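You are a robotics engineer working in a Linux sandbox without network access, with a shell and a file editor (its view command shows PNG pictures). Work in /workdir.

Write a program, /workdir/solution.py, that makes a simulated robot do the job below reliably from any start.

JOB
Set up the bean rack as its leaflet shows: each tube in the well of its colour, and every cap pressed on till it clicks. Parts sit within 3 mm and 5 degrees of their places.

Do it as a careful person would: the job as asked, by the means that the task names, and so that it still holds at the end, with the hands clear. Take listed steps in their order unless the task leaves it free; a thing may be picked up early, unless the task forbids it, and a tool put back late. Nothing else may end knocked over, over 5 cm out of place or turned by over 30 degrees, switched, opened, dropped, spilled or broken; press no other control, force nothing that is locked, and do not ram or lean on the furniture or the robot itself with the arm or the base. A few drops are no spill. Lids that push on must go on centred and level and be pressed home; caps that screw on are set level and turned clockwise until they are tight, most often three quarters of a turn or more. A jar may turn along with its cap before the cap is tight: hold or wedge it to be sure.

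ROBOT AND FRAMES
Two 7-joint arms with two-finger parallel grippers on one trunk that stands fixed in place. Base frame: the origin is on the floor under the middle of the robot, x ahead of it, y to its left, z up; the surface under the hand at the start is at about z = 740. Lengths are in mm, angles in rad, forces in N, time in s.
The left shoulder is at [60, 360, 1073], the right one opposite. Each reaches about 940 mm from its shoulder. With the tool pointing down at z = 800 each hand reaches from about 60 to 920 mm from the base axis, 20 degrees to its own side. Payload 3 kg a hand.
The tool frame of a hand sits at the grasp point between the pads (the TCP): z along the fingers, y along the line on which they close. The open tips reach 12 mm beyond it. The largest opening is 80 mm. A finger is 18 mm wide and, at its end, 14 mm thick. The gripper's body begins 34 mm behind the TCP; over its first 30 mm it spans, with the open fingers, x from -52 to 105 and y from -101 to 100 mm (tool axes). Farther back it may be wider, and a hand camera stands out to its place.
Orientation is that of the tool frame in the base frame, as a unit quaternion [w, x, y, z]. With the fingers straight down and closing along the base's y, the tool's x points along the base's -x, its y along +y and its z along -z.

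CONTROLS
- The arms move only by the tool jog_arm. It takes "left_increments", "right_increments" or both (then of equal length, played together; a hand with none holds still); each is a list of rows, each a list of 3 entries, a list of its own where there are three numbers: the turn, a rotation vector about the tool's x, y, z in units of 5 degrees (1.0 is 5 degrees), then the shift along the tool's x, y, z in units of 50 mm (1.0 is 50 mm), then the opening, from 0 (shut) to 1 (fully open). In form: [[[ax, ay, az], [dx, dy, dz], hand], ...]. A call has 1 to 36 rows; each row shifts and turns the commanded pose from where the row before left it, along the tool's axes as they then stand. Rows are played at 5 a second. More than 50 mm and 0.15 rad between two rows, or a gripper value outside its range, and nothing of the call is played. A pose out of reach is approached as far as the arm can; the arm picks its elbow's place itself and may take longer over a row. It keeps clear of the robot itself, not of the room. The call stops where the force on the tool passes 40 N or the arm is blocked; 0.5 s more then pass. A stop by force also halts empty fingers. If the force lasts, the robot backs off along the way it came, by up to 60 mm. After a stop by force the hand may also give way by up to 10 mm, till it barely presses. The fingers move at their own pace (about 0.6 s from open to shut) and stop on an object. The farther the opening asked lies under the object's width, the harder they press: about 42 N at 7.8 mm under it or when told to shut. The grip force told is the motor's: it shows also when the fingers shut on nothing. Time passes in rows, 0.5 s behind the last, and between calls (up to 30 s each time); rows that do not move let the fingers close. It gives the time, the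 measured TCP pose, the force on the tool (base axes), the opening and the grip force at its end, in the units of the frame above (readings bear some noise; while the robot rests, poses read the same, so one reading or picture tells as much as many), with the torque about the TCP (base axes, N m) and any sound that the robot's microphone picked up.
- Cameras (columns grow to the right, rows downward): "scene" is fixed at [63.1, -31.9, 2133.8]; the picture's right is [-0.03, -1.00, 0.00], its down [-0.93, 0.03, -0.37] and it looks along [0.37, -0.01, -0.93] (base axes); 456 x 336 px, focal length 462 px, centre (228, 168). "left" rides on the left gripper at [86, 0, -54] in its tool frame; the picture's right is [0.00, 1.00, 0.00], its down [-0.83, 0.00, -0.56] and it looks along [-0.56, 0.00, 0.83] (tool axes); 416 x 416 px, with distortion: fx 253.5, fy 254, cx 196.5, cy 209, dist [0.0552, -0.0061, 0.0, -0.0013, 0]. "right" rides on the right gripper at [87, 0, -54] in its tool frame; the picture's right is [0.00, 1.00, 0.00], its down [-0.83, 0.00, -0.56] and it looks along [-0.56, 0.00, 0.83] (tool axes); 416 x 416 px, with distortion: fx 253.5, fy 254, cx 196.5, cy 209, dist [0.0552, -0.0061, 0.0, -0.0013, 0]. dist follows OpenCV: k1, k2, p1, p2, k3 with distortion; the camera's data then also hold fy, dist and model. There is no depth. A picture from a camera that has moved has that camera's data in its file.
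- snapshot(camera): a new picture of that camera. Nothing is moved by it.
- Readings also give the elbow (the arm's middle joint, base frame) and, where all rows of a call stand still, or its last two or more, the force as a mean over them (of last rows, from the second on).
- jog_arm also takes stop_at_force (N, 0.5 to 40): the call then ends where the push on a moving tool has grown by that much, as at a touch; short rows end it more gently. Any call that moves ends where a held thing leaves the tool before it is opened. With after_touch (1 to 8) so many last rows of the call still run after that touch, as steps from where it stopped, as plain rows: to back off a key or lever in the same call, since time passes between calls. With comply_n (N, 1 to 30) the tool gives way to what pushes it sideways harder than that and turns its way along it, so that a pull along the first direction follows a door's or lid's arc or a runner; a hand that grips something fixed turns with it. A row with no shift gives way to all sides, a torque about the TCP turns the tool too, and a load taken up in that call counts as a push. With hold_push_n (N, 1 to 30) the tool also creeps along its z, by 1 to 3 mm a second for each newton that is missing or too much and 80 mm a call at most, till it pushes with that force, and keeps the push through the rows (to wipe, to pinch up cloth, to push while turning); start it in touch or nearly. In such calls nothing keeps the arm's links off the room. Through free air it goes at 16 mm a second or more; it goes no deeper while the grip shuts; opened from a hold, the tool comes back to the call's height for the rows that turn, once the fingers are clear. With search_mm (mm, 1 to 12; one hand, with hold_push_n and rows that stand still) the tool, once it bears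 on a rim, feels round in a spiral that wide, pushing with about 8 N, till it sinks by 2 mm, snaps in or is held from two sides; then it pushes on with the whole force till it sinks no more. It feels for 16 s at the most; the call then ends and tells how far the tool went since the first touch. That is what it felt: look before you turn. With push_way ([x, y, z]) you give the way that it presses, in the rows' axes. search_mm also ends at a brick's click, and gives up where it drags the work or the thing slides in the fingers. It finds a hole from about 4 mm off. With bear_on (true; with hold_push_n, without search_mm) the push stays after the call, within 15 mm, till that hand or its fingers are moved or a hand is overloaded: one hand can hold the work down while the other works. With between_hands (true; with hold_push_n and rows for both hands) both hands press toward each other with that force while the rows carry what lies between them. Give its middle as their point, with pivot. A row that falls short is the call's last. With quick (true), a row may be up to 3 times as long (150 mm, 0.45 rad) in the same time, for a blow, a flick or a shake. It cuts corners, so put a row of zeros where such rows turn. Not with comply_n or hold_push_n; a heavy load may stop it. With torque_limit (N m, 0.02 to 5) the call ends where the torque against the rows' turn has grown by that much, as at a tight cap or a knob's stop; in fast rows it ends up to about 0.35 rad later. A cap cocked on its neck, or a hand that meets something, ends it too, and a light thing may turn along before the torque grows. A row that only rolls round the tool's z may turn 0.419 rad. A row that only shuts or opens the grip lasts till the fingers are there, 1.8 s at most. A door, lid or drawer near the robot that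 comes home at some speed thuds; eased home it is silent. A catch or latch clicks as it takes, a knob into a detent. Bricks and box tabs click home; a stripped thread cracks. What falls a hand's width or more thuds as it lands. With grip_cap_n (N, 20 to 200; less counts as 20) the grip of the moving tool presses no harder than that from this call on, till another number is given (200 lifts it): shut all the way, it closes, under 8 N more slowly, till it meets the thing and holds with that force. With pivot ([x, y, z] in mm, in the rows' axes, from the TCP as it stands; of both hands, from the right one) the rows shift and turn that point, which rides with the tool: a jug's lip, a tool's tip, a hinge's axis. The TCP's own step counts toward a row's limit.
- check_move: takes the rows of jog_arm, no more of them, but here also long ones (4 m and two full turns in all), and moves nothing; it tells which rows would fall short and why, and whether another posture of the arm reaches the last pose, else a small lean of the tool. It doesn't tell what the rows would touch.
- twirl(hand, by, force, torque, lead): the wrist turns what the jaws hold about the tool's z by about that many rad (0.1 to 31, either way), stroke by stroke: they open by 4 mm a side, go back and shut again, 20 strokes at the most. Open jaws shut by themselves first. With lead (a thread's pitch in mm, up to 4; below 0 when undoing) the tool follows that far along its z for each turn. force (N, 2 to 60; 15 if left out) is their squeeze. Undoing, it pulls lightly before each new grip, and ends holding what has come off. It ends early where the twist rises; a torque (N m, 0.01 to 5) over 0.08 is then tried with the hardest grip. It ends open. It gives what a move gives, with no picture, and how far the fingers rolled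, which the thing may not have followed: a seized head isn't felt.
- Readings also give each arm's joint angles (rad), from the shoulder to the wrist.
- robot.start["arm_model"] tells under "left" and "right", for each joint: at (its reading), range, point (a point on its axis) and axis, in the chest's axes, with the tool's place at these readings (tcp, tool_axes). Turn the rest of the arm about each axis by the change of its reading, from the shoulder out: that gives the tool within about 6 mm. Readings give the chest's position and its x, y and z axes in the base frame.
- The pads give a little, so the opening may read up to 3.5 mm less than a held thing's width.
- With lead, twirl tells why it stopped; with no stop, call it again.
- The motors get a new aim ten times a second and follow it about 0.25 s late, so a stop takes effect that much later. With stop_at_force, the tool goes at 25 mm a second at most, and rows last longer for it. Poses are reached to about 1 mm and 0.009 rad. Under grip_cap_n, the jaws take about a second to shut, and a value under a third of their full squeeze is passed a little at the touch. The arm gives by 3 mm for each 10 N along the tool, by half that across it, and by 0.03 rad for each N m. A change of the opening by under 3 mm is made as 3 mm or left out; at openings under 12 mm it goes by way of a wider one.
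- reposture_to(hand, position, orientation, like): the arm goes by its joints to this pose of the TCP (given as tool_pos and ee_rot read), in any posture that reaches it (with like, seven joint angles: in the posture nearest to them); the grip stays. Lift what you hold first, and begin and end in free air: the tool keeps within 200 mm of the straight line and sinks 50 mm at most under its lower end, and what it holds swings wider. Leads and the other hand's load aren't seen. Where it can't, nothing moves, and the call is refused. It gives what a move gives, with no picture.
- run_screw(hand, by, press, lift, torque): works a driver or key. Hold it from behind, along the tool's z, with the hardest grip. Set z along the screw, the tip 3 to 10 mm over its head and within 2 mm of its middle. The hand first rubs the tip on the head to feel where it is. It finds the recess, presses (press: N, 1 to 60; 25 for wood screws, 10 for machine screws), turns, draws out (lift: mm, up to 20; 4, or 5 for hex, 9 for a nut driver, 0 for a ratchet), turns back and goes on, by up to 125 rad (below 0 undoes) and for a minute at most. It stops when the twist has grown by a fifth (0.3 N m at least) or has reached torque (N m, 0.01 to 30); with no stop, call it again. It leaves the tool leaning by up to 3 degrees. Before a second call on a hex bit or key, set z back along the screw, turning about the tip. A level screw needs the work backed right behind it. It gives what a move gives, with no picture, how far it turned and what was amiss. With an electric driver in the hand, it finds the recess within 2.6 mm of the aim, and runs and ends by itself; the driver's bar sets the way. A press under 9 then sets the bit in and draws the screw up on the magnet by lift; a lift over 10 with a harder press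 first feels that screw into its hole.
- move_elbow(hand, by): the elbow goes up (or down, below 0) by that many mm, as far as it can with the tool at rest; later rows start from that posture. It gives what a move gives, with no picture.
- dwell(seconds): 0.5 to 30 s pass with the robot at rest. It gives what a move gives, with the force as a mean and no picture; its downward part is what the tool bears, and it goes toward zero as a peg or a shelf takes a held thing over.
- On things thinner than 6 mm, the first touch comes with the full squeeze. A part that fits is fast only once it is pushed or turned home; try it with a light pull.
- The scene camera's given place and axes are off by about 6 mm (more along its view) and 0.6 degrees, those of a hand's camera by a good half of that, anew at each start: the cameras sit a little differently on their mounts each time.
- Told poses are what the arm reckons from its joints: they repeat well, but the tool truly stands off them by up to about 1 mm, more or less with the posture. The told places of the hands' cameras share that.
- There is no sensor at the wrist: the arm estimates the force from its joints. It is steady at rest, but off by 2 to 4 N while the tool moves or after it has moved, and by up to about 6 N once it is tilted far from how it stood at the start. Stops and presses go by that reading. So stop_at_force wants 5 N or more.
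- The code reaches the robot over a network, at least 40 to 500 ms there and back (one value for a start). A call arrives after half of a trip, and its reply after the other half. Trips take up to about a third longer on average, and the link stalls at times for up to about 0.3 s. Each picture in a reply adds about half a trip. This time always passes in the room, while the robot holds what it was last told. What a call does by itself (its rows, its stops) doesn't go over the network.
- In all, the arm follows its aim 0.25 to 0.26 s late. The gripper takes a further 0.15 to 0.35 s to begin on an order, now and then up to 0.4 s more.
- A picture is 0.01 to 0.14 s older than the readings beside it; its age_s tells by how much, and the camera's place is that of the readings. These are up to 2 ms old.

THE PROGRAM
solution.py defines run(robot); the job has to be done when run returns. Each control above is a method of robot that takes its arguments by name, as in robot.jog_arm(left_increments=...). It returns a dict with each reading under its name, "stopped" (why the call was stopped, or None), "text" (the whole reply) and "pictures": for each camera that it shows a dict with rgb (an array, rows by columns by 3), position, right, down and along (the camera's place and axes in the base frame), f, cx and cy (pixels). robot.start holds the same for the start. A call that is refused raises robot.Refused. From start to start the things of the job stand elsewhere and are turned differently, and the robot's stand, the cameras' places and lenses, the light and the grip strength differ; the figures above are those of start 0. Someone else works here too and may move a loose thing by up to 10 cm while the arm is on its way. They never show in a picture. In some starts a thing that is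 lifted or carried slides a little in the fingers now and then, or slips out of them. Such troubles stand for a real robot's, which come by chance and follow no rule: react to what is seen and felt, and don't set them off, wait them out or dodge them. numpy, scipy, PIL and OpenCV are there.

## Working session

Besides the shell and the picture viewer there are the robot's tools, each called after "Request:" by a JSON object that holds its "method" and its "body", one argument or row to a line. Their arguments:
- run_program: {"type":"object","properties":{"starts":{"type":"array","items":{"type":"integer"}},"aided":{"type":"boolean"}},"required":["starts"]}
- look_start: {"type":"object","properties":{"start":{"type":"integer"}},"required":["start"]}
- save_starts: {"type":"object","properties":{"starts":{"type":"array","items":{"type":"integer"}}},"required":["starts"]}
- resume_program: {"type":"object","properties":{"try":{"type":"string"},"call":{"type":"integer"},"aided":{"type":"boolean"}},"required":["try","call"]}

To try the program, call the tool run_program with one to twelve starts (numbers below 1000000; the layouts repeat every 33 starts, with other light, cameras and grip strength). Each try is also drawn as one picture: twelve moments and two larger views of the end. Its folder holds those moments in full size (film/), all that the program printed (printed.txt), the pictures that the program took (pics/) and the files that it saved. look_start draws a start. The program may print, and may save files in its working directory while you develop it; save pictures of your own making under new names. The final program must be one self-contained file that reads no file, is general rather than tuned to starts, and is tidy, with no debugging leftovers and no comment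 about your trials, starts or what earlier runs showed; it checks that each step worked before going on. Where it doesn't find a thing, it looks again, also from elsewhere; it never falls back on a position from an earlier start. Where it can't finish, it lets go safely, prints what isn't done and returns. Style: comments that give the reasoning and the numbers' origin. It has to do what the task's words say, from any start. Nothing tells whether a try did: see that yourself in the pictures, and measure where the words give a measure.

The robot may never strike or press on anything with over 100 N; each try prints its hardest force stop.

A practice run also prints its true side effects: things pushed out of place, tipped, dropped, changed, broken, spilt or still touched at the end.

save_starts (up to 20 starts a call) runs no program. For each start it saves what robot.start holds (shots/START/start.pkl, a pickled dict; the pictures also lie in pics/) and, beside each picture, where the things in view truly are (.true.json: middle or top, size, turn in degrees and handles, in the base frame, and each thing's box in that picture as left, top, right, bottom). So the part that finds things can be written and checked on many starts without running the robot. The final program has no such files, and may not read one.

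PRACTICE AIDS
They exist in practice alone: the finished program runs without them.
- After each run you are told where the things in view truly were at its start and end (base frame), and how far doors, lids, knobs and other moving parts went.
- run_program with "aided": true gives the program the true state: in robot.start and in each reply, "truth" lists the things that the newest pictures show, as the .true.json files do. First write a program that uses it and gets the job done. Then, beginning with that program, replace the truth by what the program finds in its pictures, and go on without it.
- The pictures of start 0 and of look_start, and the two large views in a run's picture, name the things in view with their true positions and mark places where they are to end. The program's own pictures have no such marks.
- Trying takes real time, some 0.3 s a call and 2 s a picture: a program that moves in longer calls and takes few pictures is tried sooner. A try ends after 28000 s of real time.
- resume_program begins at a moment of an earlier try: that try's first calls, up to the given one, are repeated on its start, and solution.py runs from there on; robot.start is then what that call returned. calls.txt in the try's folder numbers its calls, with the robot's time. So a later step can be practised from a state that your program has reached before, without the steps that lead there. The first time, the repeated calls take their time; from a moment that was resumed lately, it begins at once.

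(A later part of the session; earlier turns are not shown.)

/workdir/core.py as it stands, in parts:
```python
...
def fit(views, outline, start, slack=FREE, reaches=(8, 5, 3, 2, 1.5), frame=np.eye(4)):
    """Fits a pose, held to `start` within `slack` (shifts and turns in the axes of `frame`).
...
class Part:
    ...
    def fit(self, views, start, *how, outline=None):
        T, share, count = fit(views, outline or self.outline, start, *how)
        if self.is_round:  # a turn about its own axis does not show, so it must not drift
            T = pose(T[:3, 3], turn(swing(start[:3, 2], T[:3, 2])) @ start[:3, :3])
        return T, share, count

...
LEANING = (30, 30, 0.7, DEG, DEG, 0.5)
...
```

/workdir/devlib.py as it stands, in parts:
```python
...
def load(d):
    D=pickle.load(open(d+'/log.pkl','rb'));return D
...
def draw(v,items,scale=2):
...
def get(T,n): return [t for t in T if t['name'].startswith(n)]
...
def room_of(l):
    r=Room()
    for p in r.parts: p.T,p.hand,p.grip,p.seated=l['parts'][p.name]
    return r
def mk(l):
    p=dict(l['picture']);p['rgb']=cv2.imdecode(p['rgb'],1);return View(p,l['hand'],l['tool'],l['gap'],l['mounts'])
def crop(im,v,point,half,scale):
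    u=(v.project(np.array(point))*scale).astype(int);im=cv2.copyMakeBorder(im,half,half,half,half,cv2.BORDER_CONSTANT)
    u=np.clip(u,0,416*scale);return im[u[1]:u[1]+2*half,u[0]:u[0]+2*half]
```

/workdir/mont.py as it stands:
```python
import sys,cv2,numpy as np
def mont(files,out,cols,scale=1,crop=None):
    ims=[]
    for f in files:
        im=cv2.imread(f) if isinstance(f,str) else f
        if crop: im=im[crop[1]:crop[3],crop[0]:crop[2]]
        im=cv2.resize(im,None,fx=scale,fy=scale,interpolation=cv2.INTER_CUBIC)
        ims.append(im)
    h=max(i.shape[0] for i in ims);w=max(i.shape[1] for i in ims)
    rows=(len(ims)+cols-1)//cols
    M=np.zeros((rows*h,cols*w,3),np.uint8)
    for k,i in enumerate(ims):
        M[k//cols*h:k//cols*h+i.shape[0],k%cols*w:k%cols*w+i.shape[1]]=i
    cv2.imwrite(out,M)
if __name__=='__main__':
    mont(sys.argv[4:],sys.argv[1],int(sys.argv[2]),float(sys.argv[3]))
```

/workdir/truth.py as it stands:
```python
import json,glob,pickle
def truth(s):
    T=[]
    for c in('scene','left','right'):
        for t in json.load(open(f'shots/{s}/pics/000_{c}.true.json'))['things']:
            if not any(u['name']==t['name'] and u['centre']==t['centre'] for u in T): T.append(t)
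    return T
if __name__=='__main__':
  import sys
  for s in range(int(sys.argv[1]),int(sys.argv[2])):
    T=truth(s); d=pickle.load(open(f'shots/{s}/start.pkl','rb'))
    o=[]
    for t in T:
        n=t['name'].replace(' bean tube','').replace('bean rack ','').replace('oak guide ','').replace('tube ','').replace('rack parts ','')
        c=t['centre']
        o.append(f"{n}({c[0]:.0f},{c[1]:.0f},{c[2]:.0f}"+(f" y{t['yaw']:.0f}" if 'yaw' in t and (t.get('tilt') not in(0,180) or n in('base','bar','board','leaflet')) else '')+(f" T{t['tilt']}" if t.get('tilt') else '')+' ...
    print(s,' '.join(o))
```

```bash
cd /workdir && cat src/c_vision.py
```

```text
# ---------------------------------------------------------------- pictures

def ramp(value, low, high):
    return np.clip((value - low) / (high - low), 0, 1)


def corners(box):
    return np.array(list(itertools.product(*np.transpose(box))), float)


class View:
    """One picture of a hand camera, with the maps that the searches read."""

    def __init__(self, picture, hand, tool, gap, mounts):
        self.hand, self.tool, self.mounts = hand, tool, mounts
        self.told = pose(picture["position"], axes(picture["along"], np.array(picture["right"])))
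        self.focal = np.array([picture["f"], picture.get("fy", picture["f"])])
        self.centre = np.array([picture["cx"], picture["cy"]])
        self.dist = np.array(picture.get("dist", np.zeros(5)), float)
        self.rgb = picture["rgb"].astype(np.float32)
        smooth = cv2.GaussianBlur(self.rgb, (0, 0), 0.8)
        hue, saturation, _ = cv2.split(cv2.cvtColor((smooth + 3) / 258, cv2.COLOR_RGB2HSV))
        self.light = np.log(smooth.mean(2) + 8)
        self.red, self.blue = np.log(smooth[..., 0] + 8), np.log(smooth[..., 2] + 8)
        self.paint = {name: ramp(np.abs((hue - middle + 180) % 360 - 180), spread + 3, spread - 3)
                      * ramp(saturation, least - 0.07, least + 0.03)
                      for name, (middle, spread, least) in PAINT.items()}
        self.wood = ramp(np.abs(hue - 32), 22, 16) * ramp(saturation, 0.2, 0.3) * ramp(saturation, 0.75, 0.68)
        self.free = np.zeros(self.light.shape, np.float32)
        self.free[2:-2, 2:-2] = 1
        for box in hand_boxes(gap)[:6]:
            # 2 mm of margin, but none on the pads' side, where a held thing shows
            self.hide(apply(tool, corners(box + [[-2, 0, -1], [2, 0, 0]])))

    @property
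    def camera(self):
        return self.told @ self.mounts[self.hand]

    def hide(self, points):
        """Takes the picture of a convex body out of use."""
        pixels = self.project(points, limit=3)
        pixels = pixels[np.isfinite(pixels).all(1)]
        if len(pixels):
            cv2.fillConvexPoly(self.free, cv2.convexHull(np.round(pixels).astype(np.int32)), 0)

    def project(self, points, limit=1.4):
        """Pixels of the points; not a number behind the camera and far outside the picture."""
        local = apply(inverse(self.camera), points)
        xy = local[..., :2] / np.where(local[..., 2:] > 10, local[..., 2:], np.nan)
        x, y = xy[..., 0], xy[..., 1]
        k1, k2, p1, p2, k3 = self.dist
        r2 = x * x + y * y
        r2 = np.where(r2 < limit ** 2, np.minimum(r2, 2), np.nan)
        scale = 1 + r2 * (k1 + r2 * (k2 + r2 * k3))
        bent = np.stack([x * scale + 2 * p1 * x * y + p2 * (r2 + 2 * x * x),
                         y * scale + 2 * p2 * x * y + p1 * (r2 + 2 * y * y)], -1)
        return bent * self.focal + self.centre

    def on_level(self, pixel, height):
        """Where the pixel's ray meets a level plane."""
        K = np.array([[self.focal[0], 0, self.centre[0]], [0, self.focal[1], self.centre[1]], [0, 0, 1]])
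        ray = self.camera[:3, :3] @ np.r_[cv2.undistortPoints(np.float64([[pixel]]), K, self.dist).ravel(), 1]
        return self.camera[:3, 3] + ray * (height - self.camera[2, 3]) / min(ray[2], -1e-3)

    def scale(self, point):
        """Pixels per mm at the point."""
        return self.focal[0] / np.linalg.norm(point - self.camera[:3, 3], axis=-1)

    def read(self, image, points):
        """The image's values at the points, and whether each is in sight."""
        pixels = self.project(points)
        return sample(image, pixels), sample(self.free, pixels) > 0.99


def sample(image, pixels):
    """Bilinear values; 0 outside the image."""
    flat = np.nan_to_num(pixels.reshape(-1, 2), nan=-9).astype(np.float32)
    rows = np.concatenate([flat, np.zeros((1024 - len(flat) % 1024, 2), np.float32)]).reshape(-1, 1024, 2)
    values = cv2.remap(image, rows, None, cv2.INTER_LINEAR).reshape((-1,) + image.shape[2:])
    return values[:len(flat)].reshape(pixels.shape[:-1] + image.shape[2:])


# ---------------------------------------------------------------- outlines, and fitting them to edges
# An outline gives, for a camera at `eye` in the thing's frame, pieces (points, tangents, outward ways, kind).
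# The kind says what the edge looks like going outward: "fall" gets darker, a colour's name leaves that colour,
# "any" is any change.

def ring(radius, z=0.0, count=24, x=0.0):
    way = np.array([heading(a) for a in (np.arange(count) + 0.5) * 2 * np.pi / count])
    return way * radius + (x, 0, z), np.cross(Z, way), way


def hole(x, radius, count=20):
    points, tangents, way = ring(radius, 0, count, x)
    return points, tangents, -way, "fall"


def rectangle(middle, half, counts):
    points, tangents, ways = [], [], []
    for (along, across), count, sign in itertools.product(((0, 1), (1, 0)), [counts], (-1, 1)):
        for t in np.linspace(-0.85, 0.85, count[along]):
            tangents.append(np.eye(3)[along])
            ways.append(np.eye(3)[across] * sign)
            points.append(middle + tangents[-1] * t * half[along] + ways[-1] * half[across])
    return np.array(points), np.array(tangents), np.array(ways)


def part(piece, keep, kind):
    return piece[0][keep], piece[1][keep], piece[2][keep], kind


def faces(piece, eye):
    """Whether the side wall at each point is turned to the eye."""
    return ((eye - piece[0]) * piece[2]).sum(1) > 0


def flanks(eye, radius, heights, kind):
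    """The two straight sides of a cylinder round z."""
    spread = np.arccos(min(1, radius / max(np.hypot(eye[0], eye[1]), 1e-6)))
    ways = np.repeat([heading(np.arctan2(eye[1], eye[0]) + s * spread) for s in (-1, 1)], len(heights), axis=0)
    piece = ways * radius + np.outer(np.tile(heights, 2), Z), np.tile(Z, (len(ways), 1)), ways
    return part(piece, np.full(len(ways), spread > 0.5), kind)


def plank_outline(half, holes, counts=(18, 4), kind="fall"):
    """Where a plank's side is in sight, its upper edge hardly shows, so that edge is left out."""
    edge = rectangle(np.zeros(3), half, counts)
    return lambda eye: holes + [part(edge, ~faces(edge, eye), kind)]


board_outline = plank_outline(BOARD_HALF, [], (30, 16), "any")
bar_outline = plank_outline(BAR_HALF, [hole(well_x(c), HOLE_RADIUS) for c in COLOURS]
                            + [hole(s * POST_X, PIN_HOLE_RADIUS, 8) for s in (-1, 1)])
block_outline = plank_outline(BLOCK_HALF, [hole(well_x(c), WELL_RADIUS) for c in COLOURS])
LABELS = [rectangle(np.array([well_x(c), LABEL_Y, -WELL_DEPTH]), LABEL_HALF, (5, 3)) + (c,) for c in COLOURS]


def base_outline(eye):
    # From behind, the block hides the labels' inner edges.
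    return block_outline(eye) + [part(p, (p[2][:, 1] < 0.5) | (eye[1] < 0.2 * eye[2]), p[3]) for p in LABELS]


def rack_outline(eye):
    """The base with the bar on it: the bar, and the labels where it does not hide them."""
    labels = [part(p, np.full(len(p[0]), eye[1] < 0.1 * eye[2]), p[3]) for p in LABELS]
    return labels + [(p[0] + BAR_SEAT[:3, 3],) + p[1:] for p in bar_outline(eye - BAR_SEAT[:3, 3])]


def tube_outline(colour, foil=False, in_rack=False):
    def outline(eye):
        lowest = 4 if in_rack else BAND[0]  # the bar's upper face lies 2 mm over a seated tube's middle
        pieces = [flanks(eye, TUBE_RADIUS, np.linspace(lowest + 4, BAND[1] - 4, 10), colour)]
        for z, way in zip(BAND, (-Z, Z)):
            points, tangents, radial = ring(TUBE_RADIUS, z, 32)
            square_on = (unit(eye - points) * radial).sum(1) > 0.15
            pieces.append(part((points, tangents, np.tile(way, (32, 1))), square_on & (z >= lowest), colour))
        if foil and eye[2] > TUBE_HALF + 15:
            pieces.append(ring(FOIL_RADIUS, TUBE_HALF, 32) + ("any",))
        return pieces
    return outline


def cap_outline(eye):
    """The rim turned to the eye, the far rim where the wall is in sight, the flanks, and the bore's near side."""
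    up = np.sign(eye[2])
    near, far = ring(CAP_RADIUS, up * CAP_HALF, 36), ring(CAP_RADIUS, -up * CAP_HALF, 36)
    points, tangents, ways = bore = ring(CAP_BORE, -CAP_HALF)
    return [part(near, ~faces(near, eye), "white"), part(near, faces(near, eye), "any" if up > 0 else "fall"),
            part(far, faces(far, eye), "white"), flanks(eye, CAP_RADIUS, (-5, 0, 5), "white"),
            part((points, tangents, -ways), faces(bore, eye) & (up < 0), "fall")]


def edge_strength(view, pixels, kind):
    """How much of an edge of this kind lies at each place of the search lines (0.5 px apart)."""
    slope = gaussian_filter1d(sample(view.rgb, pixels), 1.6, axis=1, order=1, mode="nearest") * 2
    if kind == "fall":
        return -slope.mean(2)
    if kind == "white":  # against wood, blue falls the most; against the grey board, red does
        return np.maximum(-slope[..., 2], np.maximum(-slope[..., 0], slope[..., 0] - slope[..., 2]))
    strength = np.sqrt((slope ** 2).mean(2))
    if kind in PAINT:
        paint = np.pad(sample(view.paint[kind], pixels), ((0, 0), (6, 6)), "edge")
        strength *= np.clip(paint[:, :-12] - paint[:, 12:], 0, 1)
    return strength


def find_edges(view, outline, T, reach):
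    """Looks across the outline, `reach` mm to either side.

    Returns for each point in sight: how it moves across its edge with a nudge of T (px), how far its edge lies
    (px) and whether one was found.
    """
    span = np.ceil(np.clip(reach * view.scale(T[:3, 3]), 1.5, 20))
    steps = np.arange(-span - 1, span + 1.1, 0.5)
    slopes, misses, found = [np.zeros((0, 6))], [np.zeros(0)], [np.zeros(0, bool)]
    for points, tangents, ways, kind in outline(inverse(T)[:3] @ view.camera[:, 3]):
        pixels, along, outward, *moved = view.project(apply(T, points + 0.1 * np.array(
            [0 * points, tangents, ways] + [0 * points + axis for axis in (X, Y, Z)])))
        normal = unit((along - pixels) @ [[0, 1], [-1, 0]])
        normal *= np.sign(((outward - pixels) * normal).sum(1))[:, None]
        lines = pixels[:, None] + steps[:, None] * normal[:, None]
        clear = sample(view.free, lines) > 0.99
        seen = clear[:, np.abs(steps) <= 2].all(1)
        if not seen.any():
            continue
        strength = edge_strength(view, lines[seen], kind)
        inner = strength[:, 1:-1]
        peaks = (inner > strength[:, :-2]) & (inner >= strength[:, 2:]) & clear[seen][:, 1:-1]
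        best = (inner * peaks / (1 + (steps[1:-1] / span) ** 2)).argmax(1)
        row = np.arange(len(best))
        before, top, after = (strength[row, best + k] for k in range(3))
        misses.append(steps[best + 1] + 0.25 * (before - after) / np.minimum(before - 2 * top + after, -1e-6))
        found.append(peaks[row, best] & (top > 2.5))
        shift = ((np.array(moved) - pixels) * normal).sum(2).T[seen] / 0.1
        slopes.append(np.hstack([shift, np.cross(points[seen], shift)]))
    return np.vstack(slopes), np.concatenate(misses), np.concatenate(found)


EDGE_NOISE = 0.5                                   # px; neighbouring points err alike
ARM_NOISE = np.diag([0.4] * 3 + [0.08 * DEG] * 3) ** 2  # how far one picture's told pose is off against another's
FREE = np.array([30, 30, 30, 0.3, 0.3, 0.3])


def equations(edges, step, tolerance):
    """One picture's normal equations for a nudge, with stray edges weighted down."""
    slopes, misses, found = edges
    weights = found / (1 + ((misses - slopes @ step) / tolerance) ** 2) ** 2 / EDGE_NOISE ** 2
    H, g = slopes.T @ (slopes * weights[:, None]), slopes.T @ (weights * misses)
    fade = np.linalg.inv(np.eye(6) + H @ ARM_NOISE)
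    return fade @ H, fade @ g


def fit(views, outline, start, slack=FREE, reaches=(8, 5, 3, 2, 1.5), frame=np.eye(4)):
    """Fits a pose, held to `start` within `slack` (shifts and turns in the axes of `frame`).

    Returns it, the share of its outline that lies on edges, and how many points of it were in sight.
    """
    scaled = np.kron(np.eye(2), frame[:3, :3].T @ start[:3, :3]) / np.asarray(slack, float)[:, None]
    T, prior = start, scaled.T @ scaled
    for reach in reaches:
        edges = [find_edges(view, outline, T, reach) for view in views]
        drift = inverse(start) @ T
        pull = -prior @ np.r_[drift[:3, 3], rotvec(drift[:3, :3])]
        step = np.zeros(6)
        for share in (1, 0.6, 0.4, 0.3):
            parts = [equations(e, step, max(0.9, share * reach * v.scale(T[:3, 3]))) for e, v in zip(edges, views)]
            step = np.linalg.solve(prior + sum(H for H, _ in parts), pull + sum(g for _, g in parts))
        T = T @ nudge(step)
    hits = np.concatenate([found & (np.abs(misses - slopes @ step) < max(1.2, 0.5 * reach * view.scale(T[:3, 3])))
                           for view, (slopes, misses, found) in zip(views, edges)])
    return T, hits.sum() / max(len(hits), 1), len(hits)


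def calibrate(views, things, mounts):
    """Finds how the cameras really sit on the hands, from things (outline, pose, slack) seen from many sides."""
    poses = [T for _, T, _ in things]
    slack = np.concatenate([[3] * 3 + [0.4 * DEG] * 3] * 2 + [s for _, _, s in things])
    total = np.zeros(len(slack))
    for reach in (8, 5, 3, 2, 2):
        A, b = np.diag(1 / slack ** 2), -total / slack ** 2
        for view, (k, (outline, _, _)) in itertools.product(views, enumerate(things)):
            edges = find_edges(view, outline, poses[k], reach)
            if edges[2].sum() < 40:
                continue
            # Moving the camera looks like moving the thing the other way.
            relative = inverse(poses[k]) @ view.camera
            R, p = relative[:3, :3], relative[:3, 3]
            link = np.zeros((6, len(slack)))
            first = 6 * HANDS.index(view.hand)
            link[:, first:first + 6] = -np.block([[R, np.cross(p, R.T).T], [0 * R, R]])
            link[:, 12 + 6 * k:18 + 6 * k] = np.eye(6)
            H, g = equations(edges, np.zeros(6), max(1.2, 0.5 * reach * view.scale(poses[k][:3, 3])))
            A, b = A + link.T @ H @ link, b + link.T @ g
        step = np.linalg.solve(A, b)
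        total += step
        for hand, change in zip(HANDS, step[:12].reshape(2, 6)):
            mounts[hand] = mounts[hand] @ nudge(change)
        poses = [T @ nudge(change) for T, change in zip(poses, step[12:].reshape(-1, 6))]
    return poses
```

```bash
cd /workdir && cat src/d_find.py; cat devlib.py tr.py; tail -5 data/sim_out.txt
```

```text
# ---------------------------------------------------------------- finding the things

CELL = 3.0
WORK_AREA = ((180, -560), (1060, 620))
GRID = np.stack(np.meshgrid(*[np.arange(low, high, CELL) for low, high in np.transpose(WORK_AREA)]), -1)
LEVEL = np.array([30, 30, 0.5, 0.2 * DEG, 0.2 * DEG, 0.3])  # slack of a thing that stands flat at a known height


def level(height):
    """The cells of the table's plan, at this height."""
    return np.dstack([GRID, np.full(GRID.shape[:2], height)])


def on_plan(image, points):
    return sample(image, (points[..., :2] - WORK_AREA[0]) / CELL)


def fuse(views, height, measure):
    """A plan of measure(view, pixels), averaged over the views; steep views count the most, and one alone less."""
    points, total, weight = level(height), 0, 0.15
    for view in views:
        pixels = view.project(points)
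        share = cv2.erode(sample(view.free, pixels), np.ones((15, 15))) * unit(view.camera[:3, 3] - points)[..., 2] ** 2
        total, weight = total + share * measure(view, pixels), weight + share
    return (total / weight).astype(np.float32)


def peaks(image, height, least, count):
    top = (image == maximum_filter(image, 9)) & (image > least)
    return level(height)[top][np.argsort(-image[top])[:count]]


def annulus_mean(image, inner, outer):
    n = int(outer / CELL)
    radius = CELL * np.hypot(*np.mgrid[-n:n + 1, -n:n + 1])
    kernel = ((radius >= inner) & (radius <= outer)).astype(np.float32)
    return cv2.filter2D(image, -1, kernel / kernel.sum())


def wood_plan(views, height):
    return fuse(views, height, lambda view, pixels: sample(view.wood, pixels))


def find_board(views):
    """The board, as the rectangle that has no wood just inside its edge and wood just outside."""
    wood = wood_plan(views, BOARD - 6)
    offsets = CELL * np.dstack(np.mgrid[-115:116, -115:116][::-1])
    best = -1.0, None
    for yaw in np.arange(-178, 0, 4) * DEG:
        beyond = (np.abs(offsets @ turn(Z * yaw)[:2, :2]) - BOARD_HALF).max(2)
        kernel = (np.sign(beyond) * (np.abs(beyond) < 24)).astype(np.float32)
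        match = cv2.filter2D(wood, -1, kernel / (kernel > 0).sum(), borderType=cv2.BORDER_CONSTANT)
        if match.max() > best[0]:
            best = match.max(), pose(level(BOARD).reshape(-1, 3)[match.argmax()], turn(Z * yaw))
    return fit(views, board_outline, best[1], LEVEL, (14, 10, 6, 4))[0] if best[0] > 0.25 else None


def find_leaflet(views, board):
    """The leaflet behind the board, as the sheet that has wood before its foot and beside its lower corners."""
    up = np.array([0, np.sin(LEAFLET_LEAN), np.cos(LEAFLET_LEAN)])
    edge = [(X * x, up, -Y) for x in np.linspace(-190, 190, 8)]
    edge += [(X * side * LEAFLET_HALF_WIDTH + up * v, -X * side, X * side) for side in (-1, 1) for v in (20, 50, 80, 110)]
    probes = np.array([[point + 7 * inward for point, inward, _ in edge], [point + 7 * out for point, _, out in edge]])

    def best_of(start, xs, ys, yaws):
        poses = np.array([start @ pose((x, y, 0), turn(Z * yaw)) for x, y, yaw in itertools.product(xs, ys, yaws)])
        points = np.einsum("nij,skj->nski", poses[:, :3, :3], probes) + poses[:, None, None, :3, 3]
        total, weight = 0, 1
        for view in views:
            wood, seen = view.read(view.wood, points)
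            total, weight = total + seen.all(1) * (wood[:, 1] - wood[:, 0]), weight + seen.all(1)
        scores = (total / weight).mean(1)
        return scores.max(), poses[scores.argmax()]

    behind = board @ pose((0, BOARD_HALF[1], TABLE - BOARD))
    _, T = best_of(behind, np.arange(-500, 501, 12), np.arange(5, 130, 10), np.array([-4, 0, 4]) * DEG)
    score, T = best_of(T, np.arange(-16, 17, 4), np.arange(-12, 13, 3), np.arange(-4, 5) * DEG)
    return T if score > 0.15 else None


def best_row(maps, height):
    """The best row of five marks a pitch apart, mark k being read in maps[k]: (score, pose of its middle)."""
    ways = np.array([heading(a) for a in np.arange(0, 360, 2) * DEG])
    best = 0.0, None
    for k, image in enumerate(maps):
        for peak in peaks(image, height, 0.1, 10):
            scores = np.mean([np.sqrt(on_plan(m, peak + ways * PITCH * (j - k)).clip(0)) for j, m in enumerate(maps)], 0)
            way = ways[scores.argmax()]
            if scores.max() > best[0]:
                best = scores.max(), pose(peak + way * PITCH * (2 - k), axes(Z, way))
    return best


def best_fit(results, least):
    T, share, _ = max(results, key=lambda result: result[1], default=(None, 0, 0))
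    return T if share > least else None


def find_base(views, outline, last_seen):
    """The base, by its row of coloured labels. The bands of tubes in it make a row too, which lies to one side."""
    slack, reaches = (20, 20, 6, 0.07, 0.07, 0.1), (12, 10, 8, 5, 3)
    rows, results = [], [] if last_seen is None else [fit(views, outline, last_seen, LEVEL, reaches[2:])]
    for support in (BOARD, TABLE):
        height = support + BASE_HEIGHT - WELL_DEPTH
        maps = [annulus_mean(fuse(views, height, lambda v, pixels: sample(v.paint[c], pixels)), 0, 9) for c in COLOURS]
        rows.append(best_row(maps, height))
    for aside, (score, row) in itertools.product((0, 14, -14, 28, -28, 42, -42, 56, -56, 70, -70), rows):
        if score > 0.3 and (aside == 0 or best_fit(results, 0.5) is None):
            results.append(fit(views, outline, row @ pose((0, aside - LABEL_Y, WELL_DEPTH)), slack, reaches))
    return best_fit(results, 0.3)


def find_bar(views, base):
    """The loose bar, by its row of holes: dark spots in wood, or on the table just their rims."""
    def holes(view, pixels):
        light = sample(view.light, pixels)
        depth = annulus_mean(light, 18, 22) - annulus_mean(light, 0, 14)
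        return np.clip(depth, 0, 0.6) * annulus_mean(sample(view.wood, pixels), 18, 22) ** 2

    results = []
    for height in (BAR_ON_RESTS, BOARD + BAR_THICK, TABLE + BAR_THICK, base[2, 3] + PIN_TOP + BAR_THICK / 2):
        local = apply(inverse(base), level(height))
        off_block = (np.abs(local[..., 0]) > 130) | (np.abs(local[..., 1]) > 25) | (local[..., 2] > SHOULDER)
        score, row = best_row([fuse(views, height, holes) * off_block] * 5, height)
        if score > 0.2:
            result = fit(views, bar_outline, row, reaches=(10, 8, 6))
            if np.linalg.norm(result[0][:3, 3] - base[:3, 3]) > 15:  # else it has settled on the base's wells
                results.append(result)
    return best_fit(results, 0.25)


def band_scores(views, colour, poses):
    """For each pose, how well the band would be of the colour and its surroundings not: 0 to 1."""
    middles, axis = np.array([T[:3, 3] for T in poses]), np.array([T[:3, 2] for T in poses])
    # (angle round the tube from the eye, radius, height)
    inside = [(a, TUBE_RADIUS, z) for a in (-0.8, 0, 0.8) for z in np.linspace(BAND[0] + 5, BAND[1] - 5, 5)]
    outside = [(a, TUBE_RADIUS + 6, z) for a in (-1.5, 1.5) for z in np.linspace(BAND[0] + 5, BAND[1] - 5, 3)]
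    outside += [(a, TUBE_RADIUS, z) for a in (-0.5, 0, 0.5) for z in (BAND[0] - 8, BAND[1] + 8)]
    angle, radius, height = np.array(inside + outside).T[..., None]
    total, weight = 0, 0.2
    for view in views:
        sight = unit(view.camera[:3, 3] - middles)
        across = np.cross(axis, sight)
        side, front = unit(across)[:, None], unit(np.cross(across, axis))[:, None]
        paint, seen = view.read(view.paint[colour], middles[:, None] + height * axis[:, None]
                                + radius * (np.cos(angle) * front + np.sin(angle) * side))
        share = seen.all(1) * (across ** 2).sum(1) * np.minimum(view.scale(middles), 1)
        score = paint[:, :len(inside)].mean(1) - 1.5 * paint[:, len(inside):].mean(1)
        total, weight = total + share * score.clip(0), weight + share
    return total / weight


def foil_end_lead(views, T):
    """Above 0 if T's z points to the foil: 15 mm beyond the band it is clear there, and dark with beans below."""
    middle, axis, total, weight = apply(T, Z * BAND_MIDDLE), T[:3, 2], 0, 0.02
    for view in views:
        side = unit(np.cross(axis, view.camera[:3, 3] - middle))
        front, levels, squareness = np.cross(side, axis), [], 1
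        for end in (1, -1):
            tip = middle + end * axis * (BAND[1] - BAND_MIDDLE + 15.5)
            slant = end * axis @ unit(view.camera[:3, 3] - tip)
            # Seen aslant, the beans reach farthest on the tube's near or far side.
            outermost = -front * np.clip(30 * slant, -11, 11)
            probes = [tip + outermost + axis * along + side * across for along in (-2, 2) for across in (-6, 0, 6)]
            levels.append(view.read(view.red, np.array(probes)))
            squareness *= 1 - slant ** 2
        if levels[0][1].all() and levels[1][1].all():
            share = (squareness * min(view.scale(middle), 1.5)) ** 2
            total, weight = total + share * (np.median(levels[0][0]) - np.median(levels[1][0])), weight + share
    return total / weight


def shows_foil(view, T):
    """Whether the end that T's z points to is the foil: that shines, while the bottom is as dark as the beans."""
    end = view.read(view.light, apply(T, np.vstack([ring(radius, TUBE_HALF)[0] for radius in (3, 6, 9, 11)])))[0]
    wall = ring(TUBE_RADIUS, BAND[1] + 4)
    beans = view.read(view.light, apply(T, wall[0][faces(wall, inverse(T)[:3] @ view.camera[:, 3])]))[0]
    return len(beans) == 0 or np.percentile(end, 96) - np.percentile(beans, 15) > 0.45


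def stands_on_its_foil(views, colour, seat):
    """Whether the tube in the rack is upside down, which puts the upper edge of its band 8 mm lower."""
    def edge(eye):
        return tube_outline(colour, in_rack=True)(eye)[2:]

    (_, upright, _), (_, reversed_, count) = (
        fit(views, edge, shifted(seat, -Z * drop), (0.8, 0.8, 1, DEG, DEG, DEG), (3, 2, 1.5)) for drop in (0, sum(BAND)))
    return count > 5 and reversed_ > upright + 0.45


def is_upright(T):
    return T[2, 2] > 0.7


def settle_tube(views, colour, T, reaches=(12, 8, 5, 3, 2)):
    """Fits a tube near T. A lying one gets its z towards the foil."""
    if is_upright(T):
        return fit(views, tube_outline(colour), pose(T[:3, 3]), (30, 30, 1.5, 0.5 * DEG, 0.5 * DEG, 0.01), reaches)
    T, share, count = fit(views, tube_outline(colour), T, (30, 30, 3, 0.3, 0.3, 0.5), reaches)
    return T @ TUBE_REVERSED if foil_end_lead(views, T) < 0 else T, share, count


def find_tube(views, colour):
    """A loose tube, by its band: each patch of the colour suggests poses, and all views judge them."""
    guesses = []
    for view in views:
        mask = cv2.morphologyEx((view.paint[colour] * view.free > 0.5).astype(np.uint8), cv2.MORPH_CLOSE, np.ones((3, 3)))
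        _, _, stats, centroids = cv2.connectedComponentsWithStats(mask)
        for area, pixel in zip(stats[1:, cv2.CC_STAT_AREA], centroids[1:]):
            spot = view.on_level(pixel, BOARD + 20)
            inside = (spot[:2] > WORK_AREA[0]).all() and (spot[:2] < WORK_AREA[1]).all()
            if inside and 250 < area / view.scale(spot) ** 2 < 4500:  # a band shows 30 x 53 mm, more when it stands
                for support in (TABLE, BOARD):
                    # What shows of a standing band lies 12 mm before the tube's axis on average.
                    front = view.on_level(pixel, support + TUBE_HALF + BAND_MIDDLE)
                    guesses.append(pose(front + 12 * unit((front - view.camera[:3, 3]) * (1, 1, 0)) - Z * BAND_MIDDLE))
                    middle = view.on_level(pixel, support + TUBE_RADIUS + 6) - 6 * Z
                    guesses += [pose(middle - heading(a) * BAND_MIDDLE, axes(heading(a), Z))
                                for a in np.arange(0, 180, 15) * DEG]
    if not guesses:
        return None
    tried, results = [], []
    for k in np.argsort(-band_scores(views, colour, guesses)):
        if len(tried) < 5 and all(np.linalg.norm(guesses[k][:3, 3] - T[:3, 3]) > 12 for T in tried):
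            tried.append(guesses[k])
            T, share, count = settle_tube(views, colour, guesses[k])
            results.append((T, band_scores(views, colour, [T])[0] * share, count))
    return best_fit(results, 0.15)


def hollowness(views, T):
    """Above 0 if the end of the cap that T's z points to is the open one: its rim is lighter than what lies within."""
    total, weight = 0, 0.05
    for view in views:
        facing = T[:3, 2] @ unit(view.camera[:3, 3] - T[:3, 3])
        radii = (CAP_RADIUS - 1.3, CAP_RADIUS - 2.3, CAP_BORE - 3, CAP_BORE - 6)
        light, seen = view.read(view.light, apply(T, [ring(r, np.sign(facing) * CAP_HALF)[0] for r in radii]))
        seen = seen.all(0)
        if seen.mean() > 0.6:
            contrast = np.median((light[:2].max(0) - light[2:].min(0))[seen])
            share = (facing * min(view.scale(T[:3, 3]), 2)) ** 2
            total, weight = total + share * np.sign(facing) * (contrast - 0.08), weight + share
    return total / weight


def settle_cap(views, T):
    """Fits a cap near T, with its z towards the closed end. One that is nearly flat stands on the table or board."""
    T, share, count = fit(views, cap_outline, T, (30, 30, 8, 0.3, 0.3, 0.3), (10, 8, 5, 3, 2, 1.5))
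    support = min(TABLE, BOARD, key=lambda height: abs(T[2, 3] - CAP_HALF - height))
    tilt = np.arccos(min(1, abs(T[2, 2])))
    if tilt < 14 * DEG and abs(T[2, 3] - CAP_HALF - support) < 4:
        T = pose((T[0, 3], T[1, 3], support + CAP_HALF))
    elif 24 * DEG < tilt < 58 * DEG and abs(T[2, 3] - LEANING_HEIGHT) < 7:
        # Its shaded wall hardly shows, which makes it look steeper than it can be.
        frame = pose((T[0, 3], T[1, 3], LEANING_HEIGHT), axes(Z, T[:3, 2] * np.sign(T[2, 2])))
        T = fit(views, cap_outline, frame @ pose(R=turn(Y * LEANING_TILT)), (30, 30, 0.3, 3 * DEG, 0.3 * DEG, 0.3),
                (8, 5, 3, 2, 1.5), frame)[0]
    return T @ REVERSED if hollowness(views, T) > 0 else T, share, count


def find_caps(views, board, taken):
    """The poses of loose caps, the surest first. `taken` tells for points whether another thing is there."""
    def around(image, radius, count):
        steps = [np.round(heading(a)[:2] * radius / CELL).astype(int) for a in np.arange(count) * 2 * np.pi / count]
        return np.array([np.roll(image, step, (0, 1)) for step in steps])

    def stands_out(view, pixels):
        # A cap is lighter than the board and less brown than the table, to nearly all sides.
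        maps = [annulus_mean(sample(m, pixels), 0, 9) for m in (view.red, view.blue)]
        red, blue = (m - around(m, 33, 8) for m in maps)
        return np.clip(np.sort(np.maximum(blue, 2 * (blue - red)), 0)[1:4].mean(0), 0, 0.6)

    def ridges(view, pixels):
        thin = cv2.morphologyEx(view.light, cv2.MORPH_TOPHAT, np.ones((7, 7)))
        return sample(cv2.dilate(np.minimum(thin, 0.4), np.ones((3, 3))), pixels)

    height = TABLE + 20  # between the tops of caps on the table and the middles of those on the board
    blobs, found = fuse(views, height, stands_out), []
    # A cap fills a disc; a stripe does not, and goes on to both sides.
    blobs = np.sort(around(blobs, 7, 8), 0)[1] - 0.7 * np.minimum(*np.split(around(blobs, 26, 24), 2)).max(0)
    blobs = annulus_mean(blobs, 0, 5)
    spots = [spot for spot in peaks(blobs, height, 0.05, 60) if not taken(spot)][:16]
    for support in (TABLE, BOARD):  # of one that is upside down, just the thin rim may stand out
        rings = np.sort(around(fuse(views, support + 2 * CAP_HALF, ridges), (CAP_RADIUS + CAP_BORE) / 2, 16), 0)[3]
        spots += [spot for spot in peaks(rings, height, 0.08, 30) if not taken(spot)][:4]
    for spot in spots:
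        if any(np.linalg.norm(T[:2, 3] - spot[:2]) < 20 for _, T in found):
            continue
        near = [v for v in views if v.scale(spot) > 0.45 and v.read(v.free, spot)[1]]
        local = apply(inverse(board), spot)
        beyond = np.abs(local[:2]) - BOARD_HALF
        guesses = [pose(spot + Z * (support + CAP_HALF - height)) for support, possible in
                   ((BOARD, beyond.max() < 8), (TABLE, beyond.max() > 8)) if possible]
        if abs(beyond.max()) < 30:  # it may lean on the board's edge
            outward = board[:3, beyond.argmax()] * np.sign(local[beyond.argmax()])
            guesses.append(pose(spot, axes(Z + 0.7 * outward, outward)))
        results = [settle_cap(near, T) for T in guesses if near]
        if best_fit(results, 0.7) is None:  # or lie on its side
            results += [settle_cap(near, pose(spot + Z * (guesses[0][2, 3] + CAP_HALF - height), axes(heading(a), Z)))
                        for a in np.arange(0, 180, 45) * DEG if near]
        T, share, count = max(results, key=lambda result: result[1], default=(None, 0, 0))
        if share > 0.68 and count > 60 and T[2, 3] < BOARD + 35 and not taken(T[:3, 3]):
            found.append((share, T))
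    found = [T for _, T in sorted(found, key=lambda entry: -entry[0])]
    return [T for k, T in enumerate(found) if all(distance(T, other) > 25 for other in found[:k])]
import sys,glob,pickle,json,re,time
src=''.join(open(f).read() for f in sorted(glob.glob('/workdir/src/*.py')))
open('/workdir/core.py','w').write(src)
from core import *
import core
np.set_printoptions(suppress=True,precision=1,linewidth=200)
from truth import truth as _truth
def truth(s):
    s%=33;T=_truth(s)
    if s<7: T+= [t for t in _truth(s+33) if not any(u['name']==t['name'] for u in T)]
    return T
def load(d):
    D=pickle.load(open(d+'/log.pkl','rb'));return D
def surveys(): return [(int(d.split('start')[1]),d) for d in sorted(glob.glob('runs/007_*'))]
def views_of(log,mounts=None):
    m=mounts or {h:np.eye(4) for h in HANDS}
    return [View(l['picture'],l['hand'],l['tool'],l['gap'],m) for l in log],m
def draw(v,items,scale=2):
    im=cv2.resize(v.rgb[...,::-1].astype(np.uint8),None,fx=scale,fy=scale,interpolation=cv2.INTER_CUBIC)
    for outline,T in items:
        for p in outline(inverse(T)[:3]@v.camera[:,3]):
            if len(p[0]):
                q=v.project(apply(T,p[0]));ok=sample(v.free,q)>.99
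                for u,o in zip(q,ok):
                    if np.isfinite(u).all(): cv2.circle(im,tuple(np.round(((u+.5)*scale-.5)*8).astype(int)),8,(0,255,0) if o else (0,0,255),-1,cv2.LINE_AA,3)
    return im
def get(T,n): return [t for t in T if t['name'].startswith(n)]
def yawof(v): return np.degrees(np.arctan2(v[1],v[0]))
def run_views(d):
    L=load(d)['log'];V=[]
    for l in L:
        p=dict(l['picture']);p['rgb']=cv2.imdecode(p['rgb'],1);V.append(View(p,l['hand'],l['tool'],l['gap'],l['mounts']))
    return L,V
def room_of(l):
    r=Room()
    for p in r.parts: p.T,p.hand,p.grip,p.seated=l['parts'][p.name]
    return r
def mk(l):
    p=dict(l['picture']);p['rgb']=cv2.imdecode(p['rgb'],1);return View(p,l['hand'],l['tool'],l['gap'],l['mounts'])
def crop(im,v,point,half,scale):
    u=(v.project(np.array(point))*scale).astype(int);im=cv2.copyMakeBorder(im,half,half,half,half,cv2.BORDER_CONSTANT)
    u=np.clip(u,0,416*scale);return im[u[1]:u[1]+2*half,u[0]:u[0]+2*half]
import sys,re
# tr.py dir [n_before] [max troubles] : context of each trouble
d=sys.argv[1];nb=int(sys.argv[2]) if len(sys.argv)>2 else 7;mx=int(sys.argv[3]) if len(sys.argv)>3 else 3;sk=int(sys.argv[4]) if len(sys.argv)>4 else 0
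L=open(d+'/dbg.txt').read().split('\n');last=-1;n=0
L=[re.sub(r'stopped in row (\d+).*',r'stop\1',re.sub(r' +',' ',l)).replace('jog_arm ','').replace('cap for the ','cap:') for l in L]
for k,l in enumerate(L):
    if '!! step' in l or '!! survey' in l:
        n+=1
        if n<=sk: continue
        if n>mx+sk: break
        for x in L[max(last+1,k-nb):k+1]: print(x[:150])
        print();last=k
61! 30s e452 bas:Ly-90l0 >y-90l0 gui:Ly-90l0 >y-90l0 red:Ly84l0 [y-100l45]Ry97l52 >y105l0 R yel:Ly-179l24 LEAVE >y-89l24 @640,150 yel:Ly-89l0 [y-90l45]Ry90l45 R >y90l0 gre:Ly-60l0 >y-105l0 blu:Ly-92l0 [y-90l45]Ry90l45 R >y90l0 R pur:Ly-60l0 >y-105l0 cap:Ry30l0 >y105l0 cap:Ry166l25 >y120l12 cap:Ry75l29 >y105l6 cap:Ry45l0 [y30l75]Ly-101l93 R >y-105l12 R cap:Ry60l0 >y90l0 
62! 23s e435 bas:Ly-90l25 >y-90l25 gui:Ly-90l12 >y-90l12 red:Ly-75l0 >y-90l0 yel:Ly-60l0 >y-90l0 gre:Ly-60l0 >y-90l0 blu:Ly-75l0 >y-105l0 pur:Ly0l12 [y-100l45]Ry70l63 R >y75l0 cap:Ly-13l11 >y-75l24 <short> cap:Ry60l0 >y120l0 cap:Ry166l26 >y120l12 cap:Ry28l28 >y75l12 cap:Ry165l29 >y105l6 
63! 32s e478 ROOM(bas) blu:Ly-60l0 LEAVE >y-60l0 @448,226 bas:Ly2l5 >y-90l6 gui:Ly-90l0 >y-90l0 red:Ly-0l0 [y-100l30]Ry92l64 NOPARK >y90l0 R yel:Ly-60l0 >y-90l0 gre:Ly-60l0 >y-90l0 blu:Ly-60l0 >y-105l0 pur:Ry75l0 >y90l0 cap:Ry30l0 >y105l0 cap:Ry45l0 >y105l0 cap:Ry60l0 >y90l0 cap:Ry166l26 >y105l12 cap:Ry30l0 >y90l0 
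64! 35s e444 bas:Ry91l0 >y91l0 gui:Ry91l0 >y91l0 red:Ly2l12 [y-100l15]Ry87l77 R >y91l12 R yel:Ly-60l0 >y-104l0 gre:Ly-177l0 [y-100l45]Ry97l52 >y91l0 blu:Ly-176l12 [y-90l30]Ry90l60 NOPARK >y106l12 pur:Ly-1l12 [y-90l30]Ry60l72 NOPARK >y76l0 cap:Ry45l0 >y106l0 cap:Ry60l0 >y106l0 cap:Ry15l21 >y76l12 cap:Ry1l16 >y76l18 cap:Ry45l0 >y91l0 R 
65! 20s e431 bas:Ry90l0 >y90l0 gui:Ry90l0 >y90l0 red:Ly-89l12 [y60l60]Ry88l61 >y90l12 R yel:Ly-60l0 >y-90l0 gre:Ly180l0 [y-100l30]Ry92l64 NOPARK >y90l0 blu:Ly-60l0 >y-105l0 pur:Ly-90l0 [y-90l45]Ry90l45 R >y90l0 cap:Ry30l0 >y105l0 cap:Ry45l0 >y105l0 cap:Ry60l0 >y90l0 cap:Ry45l0 >y90l0 cap:Ry60l0 >y90l0 
```

```bash
cd /workdir && python3 tr.py runs/018_start78 12 3; echo ======; python3 tr.py runs/018_start89 6 3; echo =====; python3 tr.py runs/018_start81 6 2; cat t12.py
```

```text
 -> True left [ 0.5 -0.6 2.2] [434.8 -50.8 847.7] y90 l14
 #248 t547 press right
 #249 right [434.7 -50.9 847.2] F[ 0.4 -1.3 7.8] gap35.1 
 #250 right [435.5 -50.3 846.7] F[ 0.6 -1.8 12.8] gap35.1 
 #251 right [435.4 -50.5 846. ] F[-0.1 -2.7 21.1] gap35.1 snap 
 #252 right [434.4 -50.3 846.3] F[ 3.2 -1.1 2.1] gap35.1 
 fit see_on_rack v56 d[-0.1 0.6 2.8] r[-2.3 -1. 0. ] sh0.88 n58
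 fit see_on_rack v56 d[-0.1 0.6 -1.2] r[-2.3 -0.9 0. ] sh0.88 n58
 fit see_on_rack v56 d[-0.1 0.6 -6.1] r[-2.3 -0.9 0. ] sh0.88 n58
 fit see_on_rack v56 d[ -0.1 0.5 -11.1] r[-2.3 -0.9 0. ] sh0.90 n58
#255 t554 step cap:purple tube
 fit look_again v57 d[ 1.4 3.7 -0.5] r[ 2.5 0. -11.4] sh0.42 n55
 !! step Trouble('the cap:purple tube is not where it was')

 fit check_seats v73 d[-0.7 -0.4 -1.6] r[-0. -0.1 0. ] sh0.64 n66
 fit check_seats v73 d[-0.4 0.6 -2.3] r[ 0.3 -0.3 -0. ] sh0.46 n65
 fit check_seats v73 d[-0.8 -0.2 -0.4] r[-0.5 -0.2 0. ] sh0.67 n45
 fit see_on_rack v73 d[-0.2 -0.7 -7.5] r[ 0. -0.3 -0. ] sh0.36 n70
 fit see_on_rack v73 d[ -0.1 -0.6 -11.4] r[ 0. -0.3 0. ] sh0.31 n70
 fit see_on_rack v73 d[ 0.3 -0.2 -15.5] r[-0. -0.1 0. ] sh0.36 n70
 fit see_on_rack v73 d[-0.1 0.8 1.6] r[ 0.2 -0. -0. ] sh0.17 n59
 fit see_on_rack v73 d[ 28.6 -8. -26.3] r[ -7.7 -39.8 1.2] sh0.41 n71
 fit see_on_rack v73 d[-7.1 1.3 11.1] r[-10. -37.8 0.2] sh0.41 n41
 bas*[434 0 760]z1.0 gui*[435 0 802]z1.0 red*[435 100 801]z1.0 yel*[435 50 801]z1.0 gre*[435 0 801]z1.0 blu*[435 -50 801]z1.0 pur*[ 435 -100 801]z1.0 
#291 t635 step cap:purple tube
 fit look_again v74 d[ 0.9 3.1 -0.6] r[ 1.3 -0. -9.7] sh0.45 n56
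 !! step Trouble('the cap:purple tube is not where it was')

 fit check_seats v90 d[-0.5 -0.5 -1.9] r[ 0. -0.1 0. ] sh0.64 n66
 fit check_seats v90 d[-0.3 0.6 -2.3] r[ 0.2 -0.2 -0. ] sh0.45 n65
 fit check_seats v90 d[-0.9 -0. -0.2] r[-0.7 -0.2 0. ] sh0.63 n46
 fit see_on_rack v90 d[-1.3 -1.1 -7.1] r[-0.2 -0.7 0. ] sh0.36 n70
 fit see_on_rack v90 d[ -0.8 -0.8 -10.6] r[-0.2 -0.5 0. ] sh0.33 n70
 fit see_on_rack v90 d[-0.2 -0.1 -3.9] r[-0.1 -0.2 -0. ] sh0.20 n65
 fit see_on_rack v90 d[-0.3 -0.2 9.6] r[-0.1 0.2 0. ] sh0.25 n59
 fit see_on_rack v90 d[ 27.2 -7.3 -24.4] r[ -9. -37.9 -0.7] sh0.42 n84
 fit see_on_rack v90 d[-5.2 1.4 8.9] r[ -9. -38.2 -0. ] sh0.47 n40
 bas*[434 0 760]z1.0 gui*[435 0 802]z1.0 red*[435 100 801]z1.0 yel*[435 50 801]z1.0 gre*[435 0 801]z1.0 blu*[435 -50 801]z1.0 pur*[ 435 -100 801]z1.0 
#327 t725 step cap:purple tube
 fit look_again v91 d[ 1.2 3.5 -0.7] r[ 3.1 0.2 -11.8] sh0.50 n54
 !! step Trouble('the cap:purple tube is not where it was')

======
 fit see_on_rack v38 d[0.3 0.9 2.9] r[-1.8 -0.4 0. ] sh0.97 n58
 fit see_on_rack v38 d[ 0.3 0.9 -1.1] r[-1.8 -0.3 0. ] sh0.97 n58
 fit see_on_rack v38 d[ 0.3 0.9 -6.1] r[-1.8 -0.4 0. ] sh0.97 n58
 fit see_on_rack v38 d[ 0.3 0.9 -11.1] r[-1.9 -0.4 0. ] sh0.97 n58
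#153 t319 step cap:yellow tube
 fit look_again v39 d[ 0.8 3. -0.6] r[ 4.2 0.1 -11.6] sh0.53 n55
 !! step Trouble('the cap:yellow tube is not where it was')

 fit see_on_rack v58 d[-0.4 1.3 2. ] r[-1.2 0.5 -0. ] sh0.91 n58
 fit see_on_rack v58 d[-0.4 1.3 -2. ] r[-1.2 0.5 -0. ] sh0.91 n58
 fit see_on_rack v58 d[-0.4 1.3 -7. ] r[-1.3 0.5 -0. ] sh0.91 n58
 fit see_on_rack v58 d[ -0.4 1.3 -12. ] r[-1.3 0.4 -0. ] sh0.91 n58
#206 t426 step cap:green tube
 fit look_again v59 d[ 1. 2.3 -1.1] r[ 2.7 -0.1 -10.5] sh0.51 n55
 !! step Trouble('the cap:green tube is not where it was')

 fit see_on_rack v78 d[0.4 0.1 1.9] r[-1.7 -0.7 0. ] sh0.96 n57
 fit see_on_rack v78 d[ 0.4 0.1 -2.1] r[-1.7 -0.7 0. ] sh0.96 n57
 fit see_on_rack v78 d[ 0.4 0.1 -7.1] r[-1.7 -0.7 0. ] sh0.96 n57
 fit see_on_rack v78 d[ 0.4 0.1 -12.1] r[-1.8 -0.7 0. ] sh0.96 n57
#261 t537 step cap:blue tube
 fit look_again v79 d[ 0.8 3.2 -0.9] r[ 3.9 0.2 -10.3] sh0.51 n55
 !! step Trouble('the cap:blue tube is not where it was')

=====
 fit see_on_rack v46 d[-0.2 -0.5 3. ] r[-0.6 -0.8 0. ] sh0.75 n64
 fit see_on_rack v46 d[-0.2 -0.5 -1. ] r[-0.6 -0.8 0. ] sh0.75 n64
 fit see_on_rack v46 d[-0.2 -0.5 -6. ] r[-0.6 -0.8 0. ] sh0.75 n64
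 fit see_on_rack v46 d[ -0.2 -0.5 -11. ] r[-0.6 -0.8 0. ] sh0.75 n64
#189 t433 step cap:red tube
 fit look_again v47 d[ 2.7 1.7 -0.8] r[ 1.7 -2.3 -6.7] sh0.53 n55
 !! step Trouble('the cap:red tube is not where it was')

from devlib import *
from mont import mont
ims=[]
for d in sorted(glob.glob(sys.argv[1])):
    L=load(d)['log']
    for i,l in enumerate(L[:-1]):
        if l['tag']=='take' and L[i+1]['tag'] in('line_up','hand_over'):
            r=room_of(l);r2=room_of(L[i+1]);u2=r2.held_by(l['hand'])
            if u2 not in r2.caps: continue
            u=r.caps[r2.caps.index(u2)]
            if abs(u.T[2,2])>0.98: continue
            t=min(get(l['truth'],'tube cap'),key=lambda t:np.linalg.norm(t['centre']-u.T[:3,3]))
            v=mk(l);T=u2.T;w=mk(L[i+1]);G=w.tool@u2.grip
            print(d[-2:],i,'true',t['centre'],t['tilt'],'survey',u.T[:3,3],round(np.degrees(np.arccos(u.T[2,2]))),'close',T[:3,3],round(np.degrees(np.arccos(T[2,2]))))
            ims+=[crop(draw(v,[(cap_outline,T)],2),v,T[:3,3],90,2),cv2.resize(crop(draw(w,[(cap_outline,G)],2),w,G[:3,3],130,2),(180,180))]
mont(ims,'m.png',8,1.1)
```

```bash
cd /workdir && cat > t16.py <<'E'
from devlib import *
from mont import mont
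ims=[]
for d,i,name in (('runs/018_start78',57,'purple'),('runs/018_start89',39,'yellow'),('runs/018_start81',47,'red')):
    l=load(d)['log'][i];r=room_of(l);u=[c for c in r.caps if name in c.name][0];v=mk(l)
    t=min(get(l['truth'],'tube cap'),key=lambda t:np.linalg.norm(t['centre']-u.T[:3,3]))
    T,sh,n=u.fit([v],u.T,LEANING)
    print(t, u.T[:3,3],u.T[:3,2]*100,T[:3,3],T[:3,2]*100,sh,n)
    ims+=[crop(draw(v,[],4),v,T[:3,3],170,4),crop(draw(v,[(cap_outline,u.T)],4),v,T[:3,3],170,4),crop(draw(v,[(cap_outline,T)],4),v,T[:3,3],170,4)]
mont(ims,'m.png',3,1)
E
OMP_NUM_THREADS=1 python3 t16.py
```

```text
{'name': 'tube cap', 'centre': [656.0, -256.0, 757.0], 'size': [36.0, 36.0, 18.0], 'yaw': -64.0, 'tilt': 30, 'foot_top_z': [737.0, 777.0]} [ 656.1 -255.8  757.3] [ -2.  -56.2  82.7] [ 657.6 -252.   756.8] [-13.4 -58.2  80.2] 0.41818181818181815 55
{'name': 'tube cap', 'centre': [535.0, -287.0, 757.0], 'size': [36.0, 36.0, 18.0], 'yaw': -130.0, 'tilt': 34, 'foot_top_z': [736.0, 779.0]} [ 535.2 -286.6  757.2] [ -1.2 -57.5  81.8] [ 536.  -283.7  756.6] [-13.2 -61.9  77.4] 0.5272727272727272 55
{'name': 'tube cap', 'centre': [506.0, -189.0, 757.0], 'size': [36.0, 36.0, 18.0], 'yaw': 89.0, 'tilt': 33, 'foot_top_z': [736.0, 779.0]} [ 505.7 -189.1  757. ] [-45.4 -32.9  82.8] [ 508.4 -187.4  756.3] [-52.3 -29.6  79.9] 0.5272727272727272 55
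```

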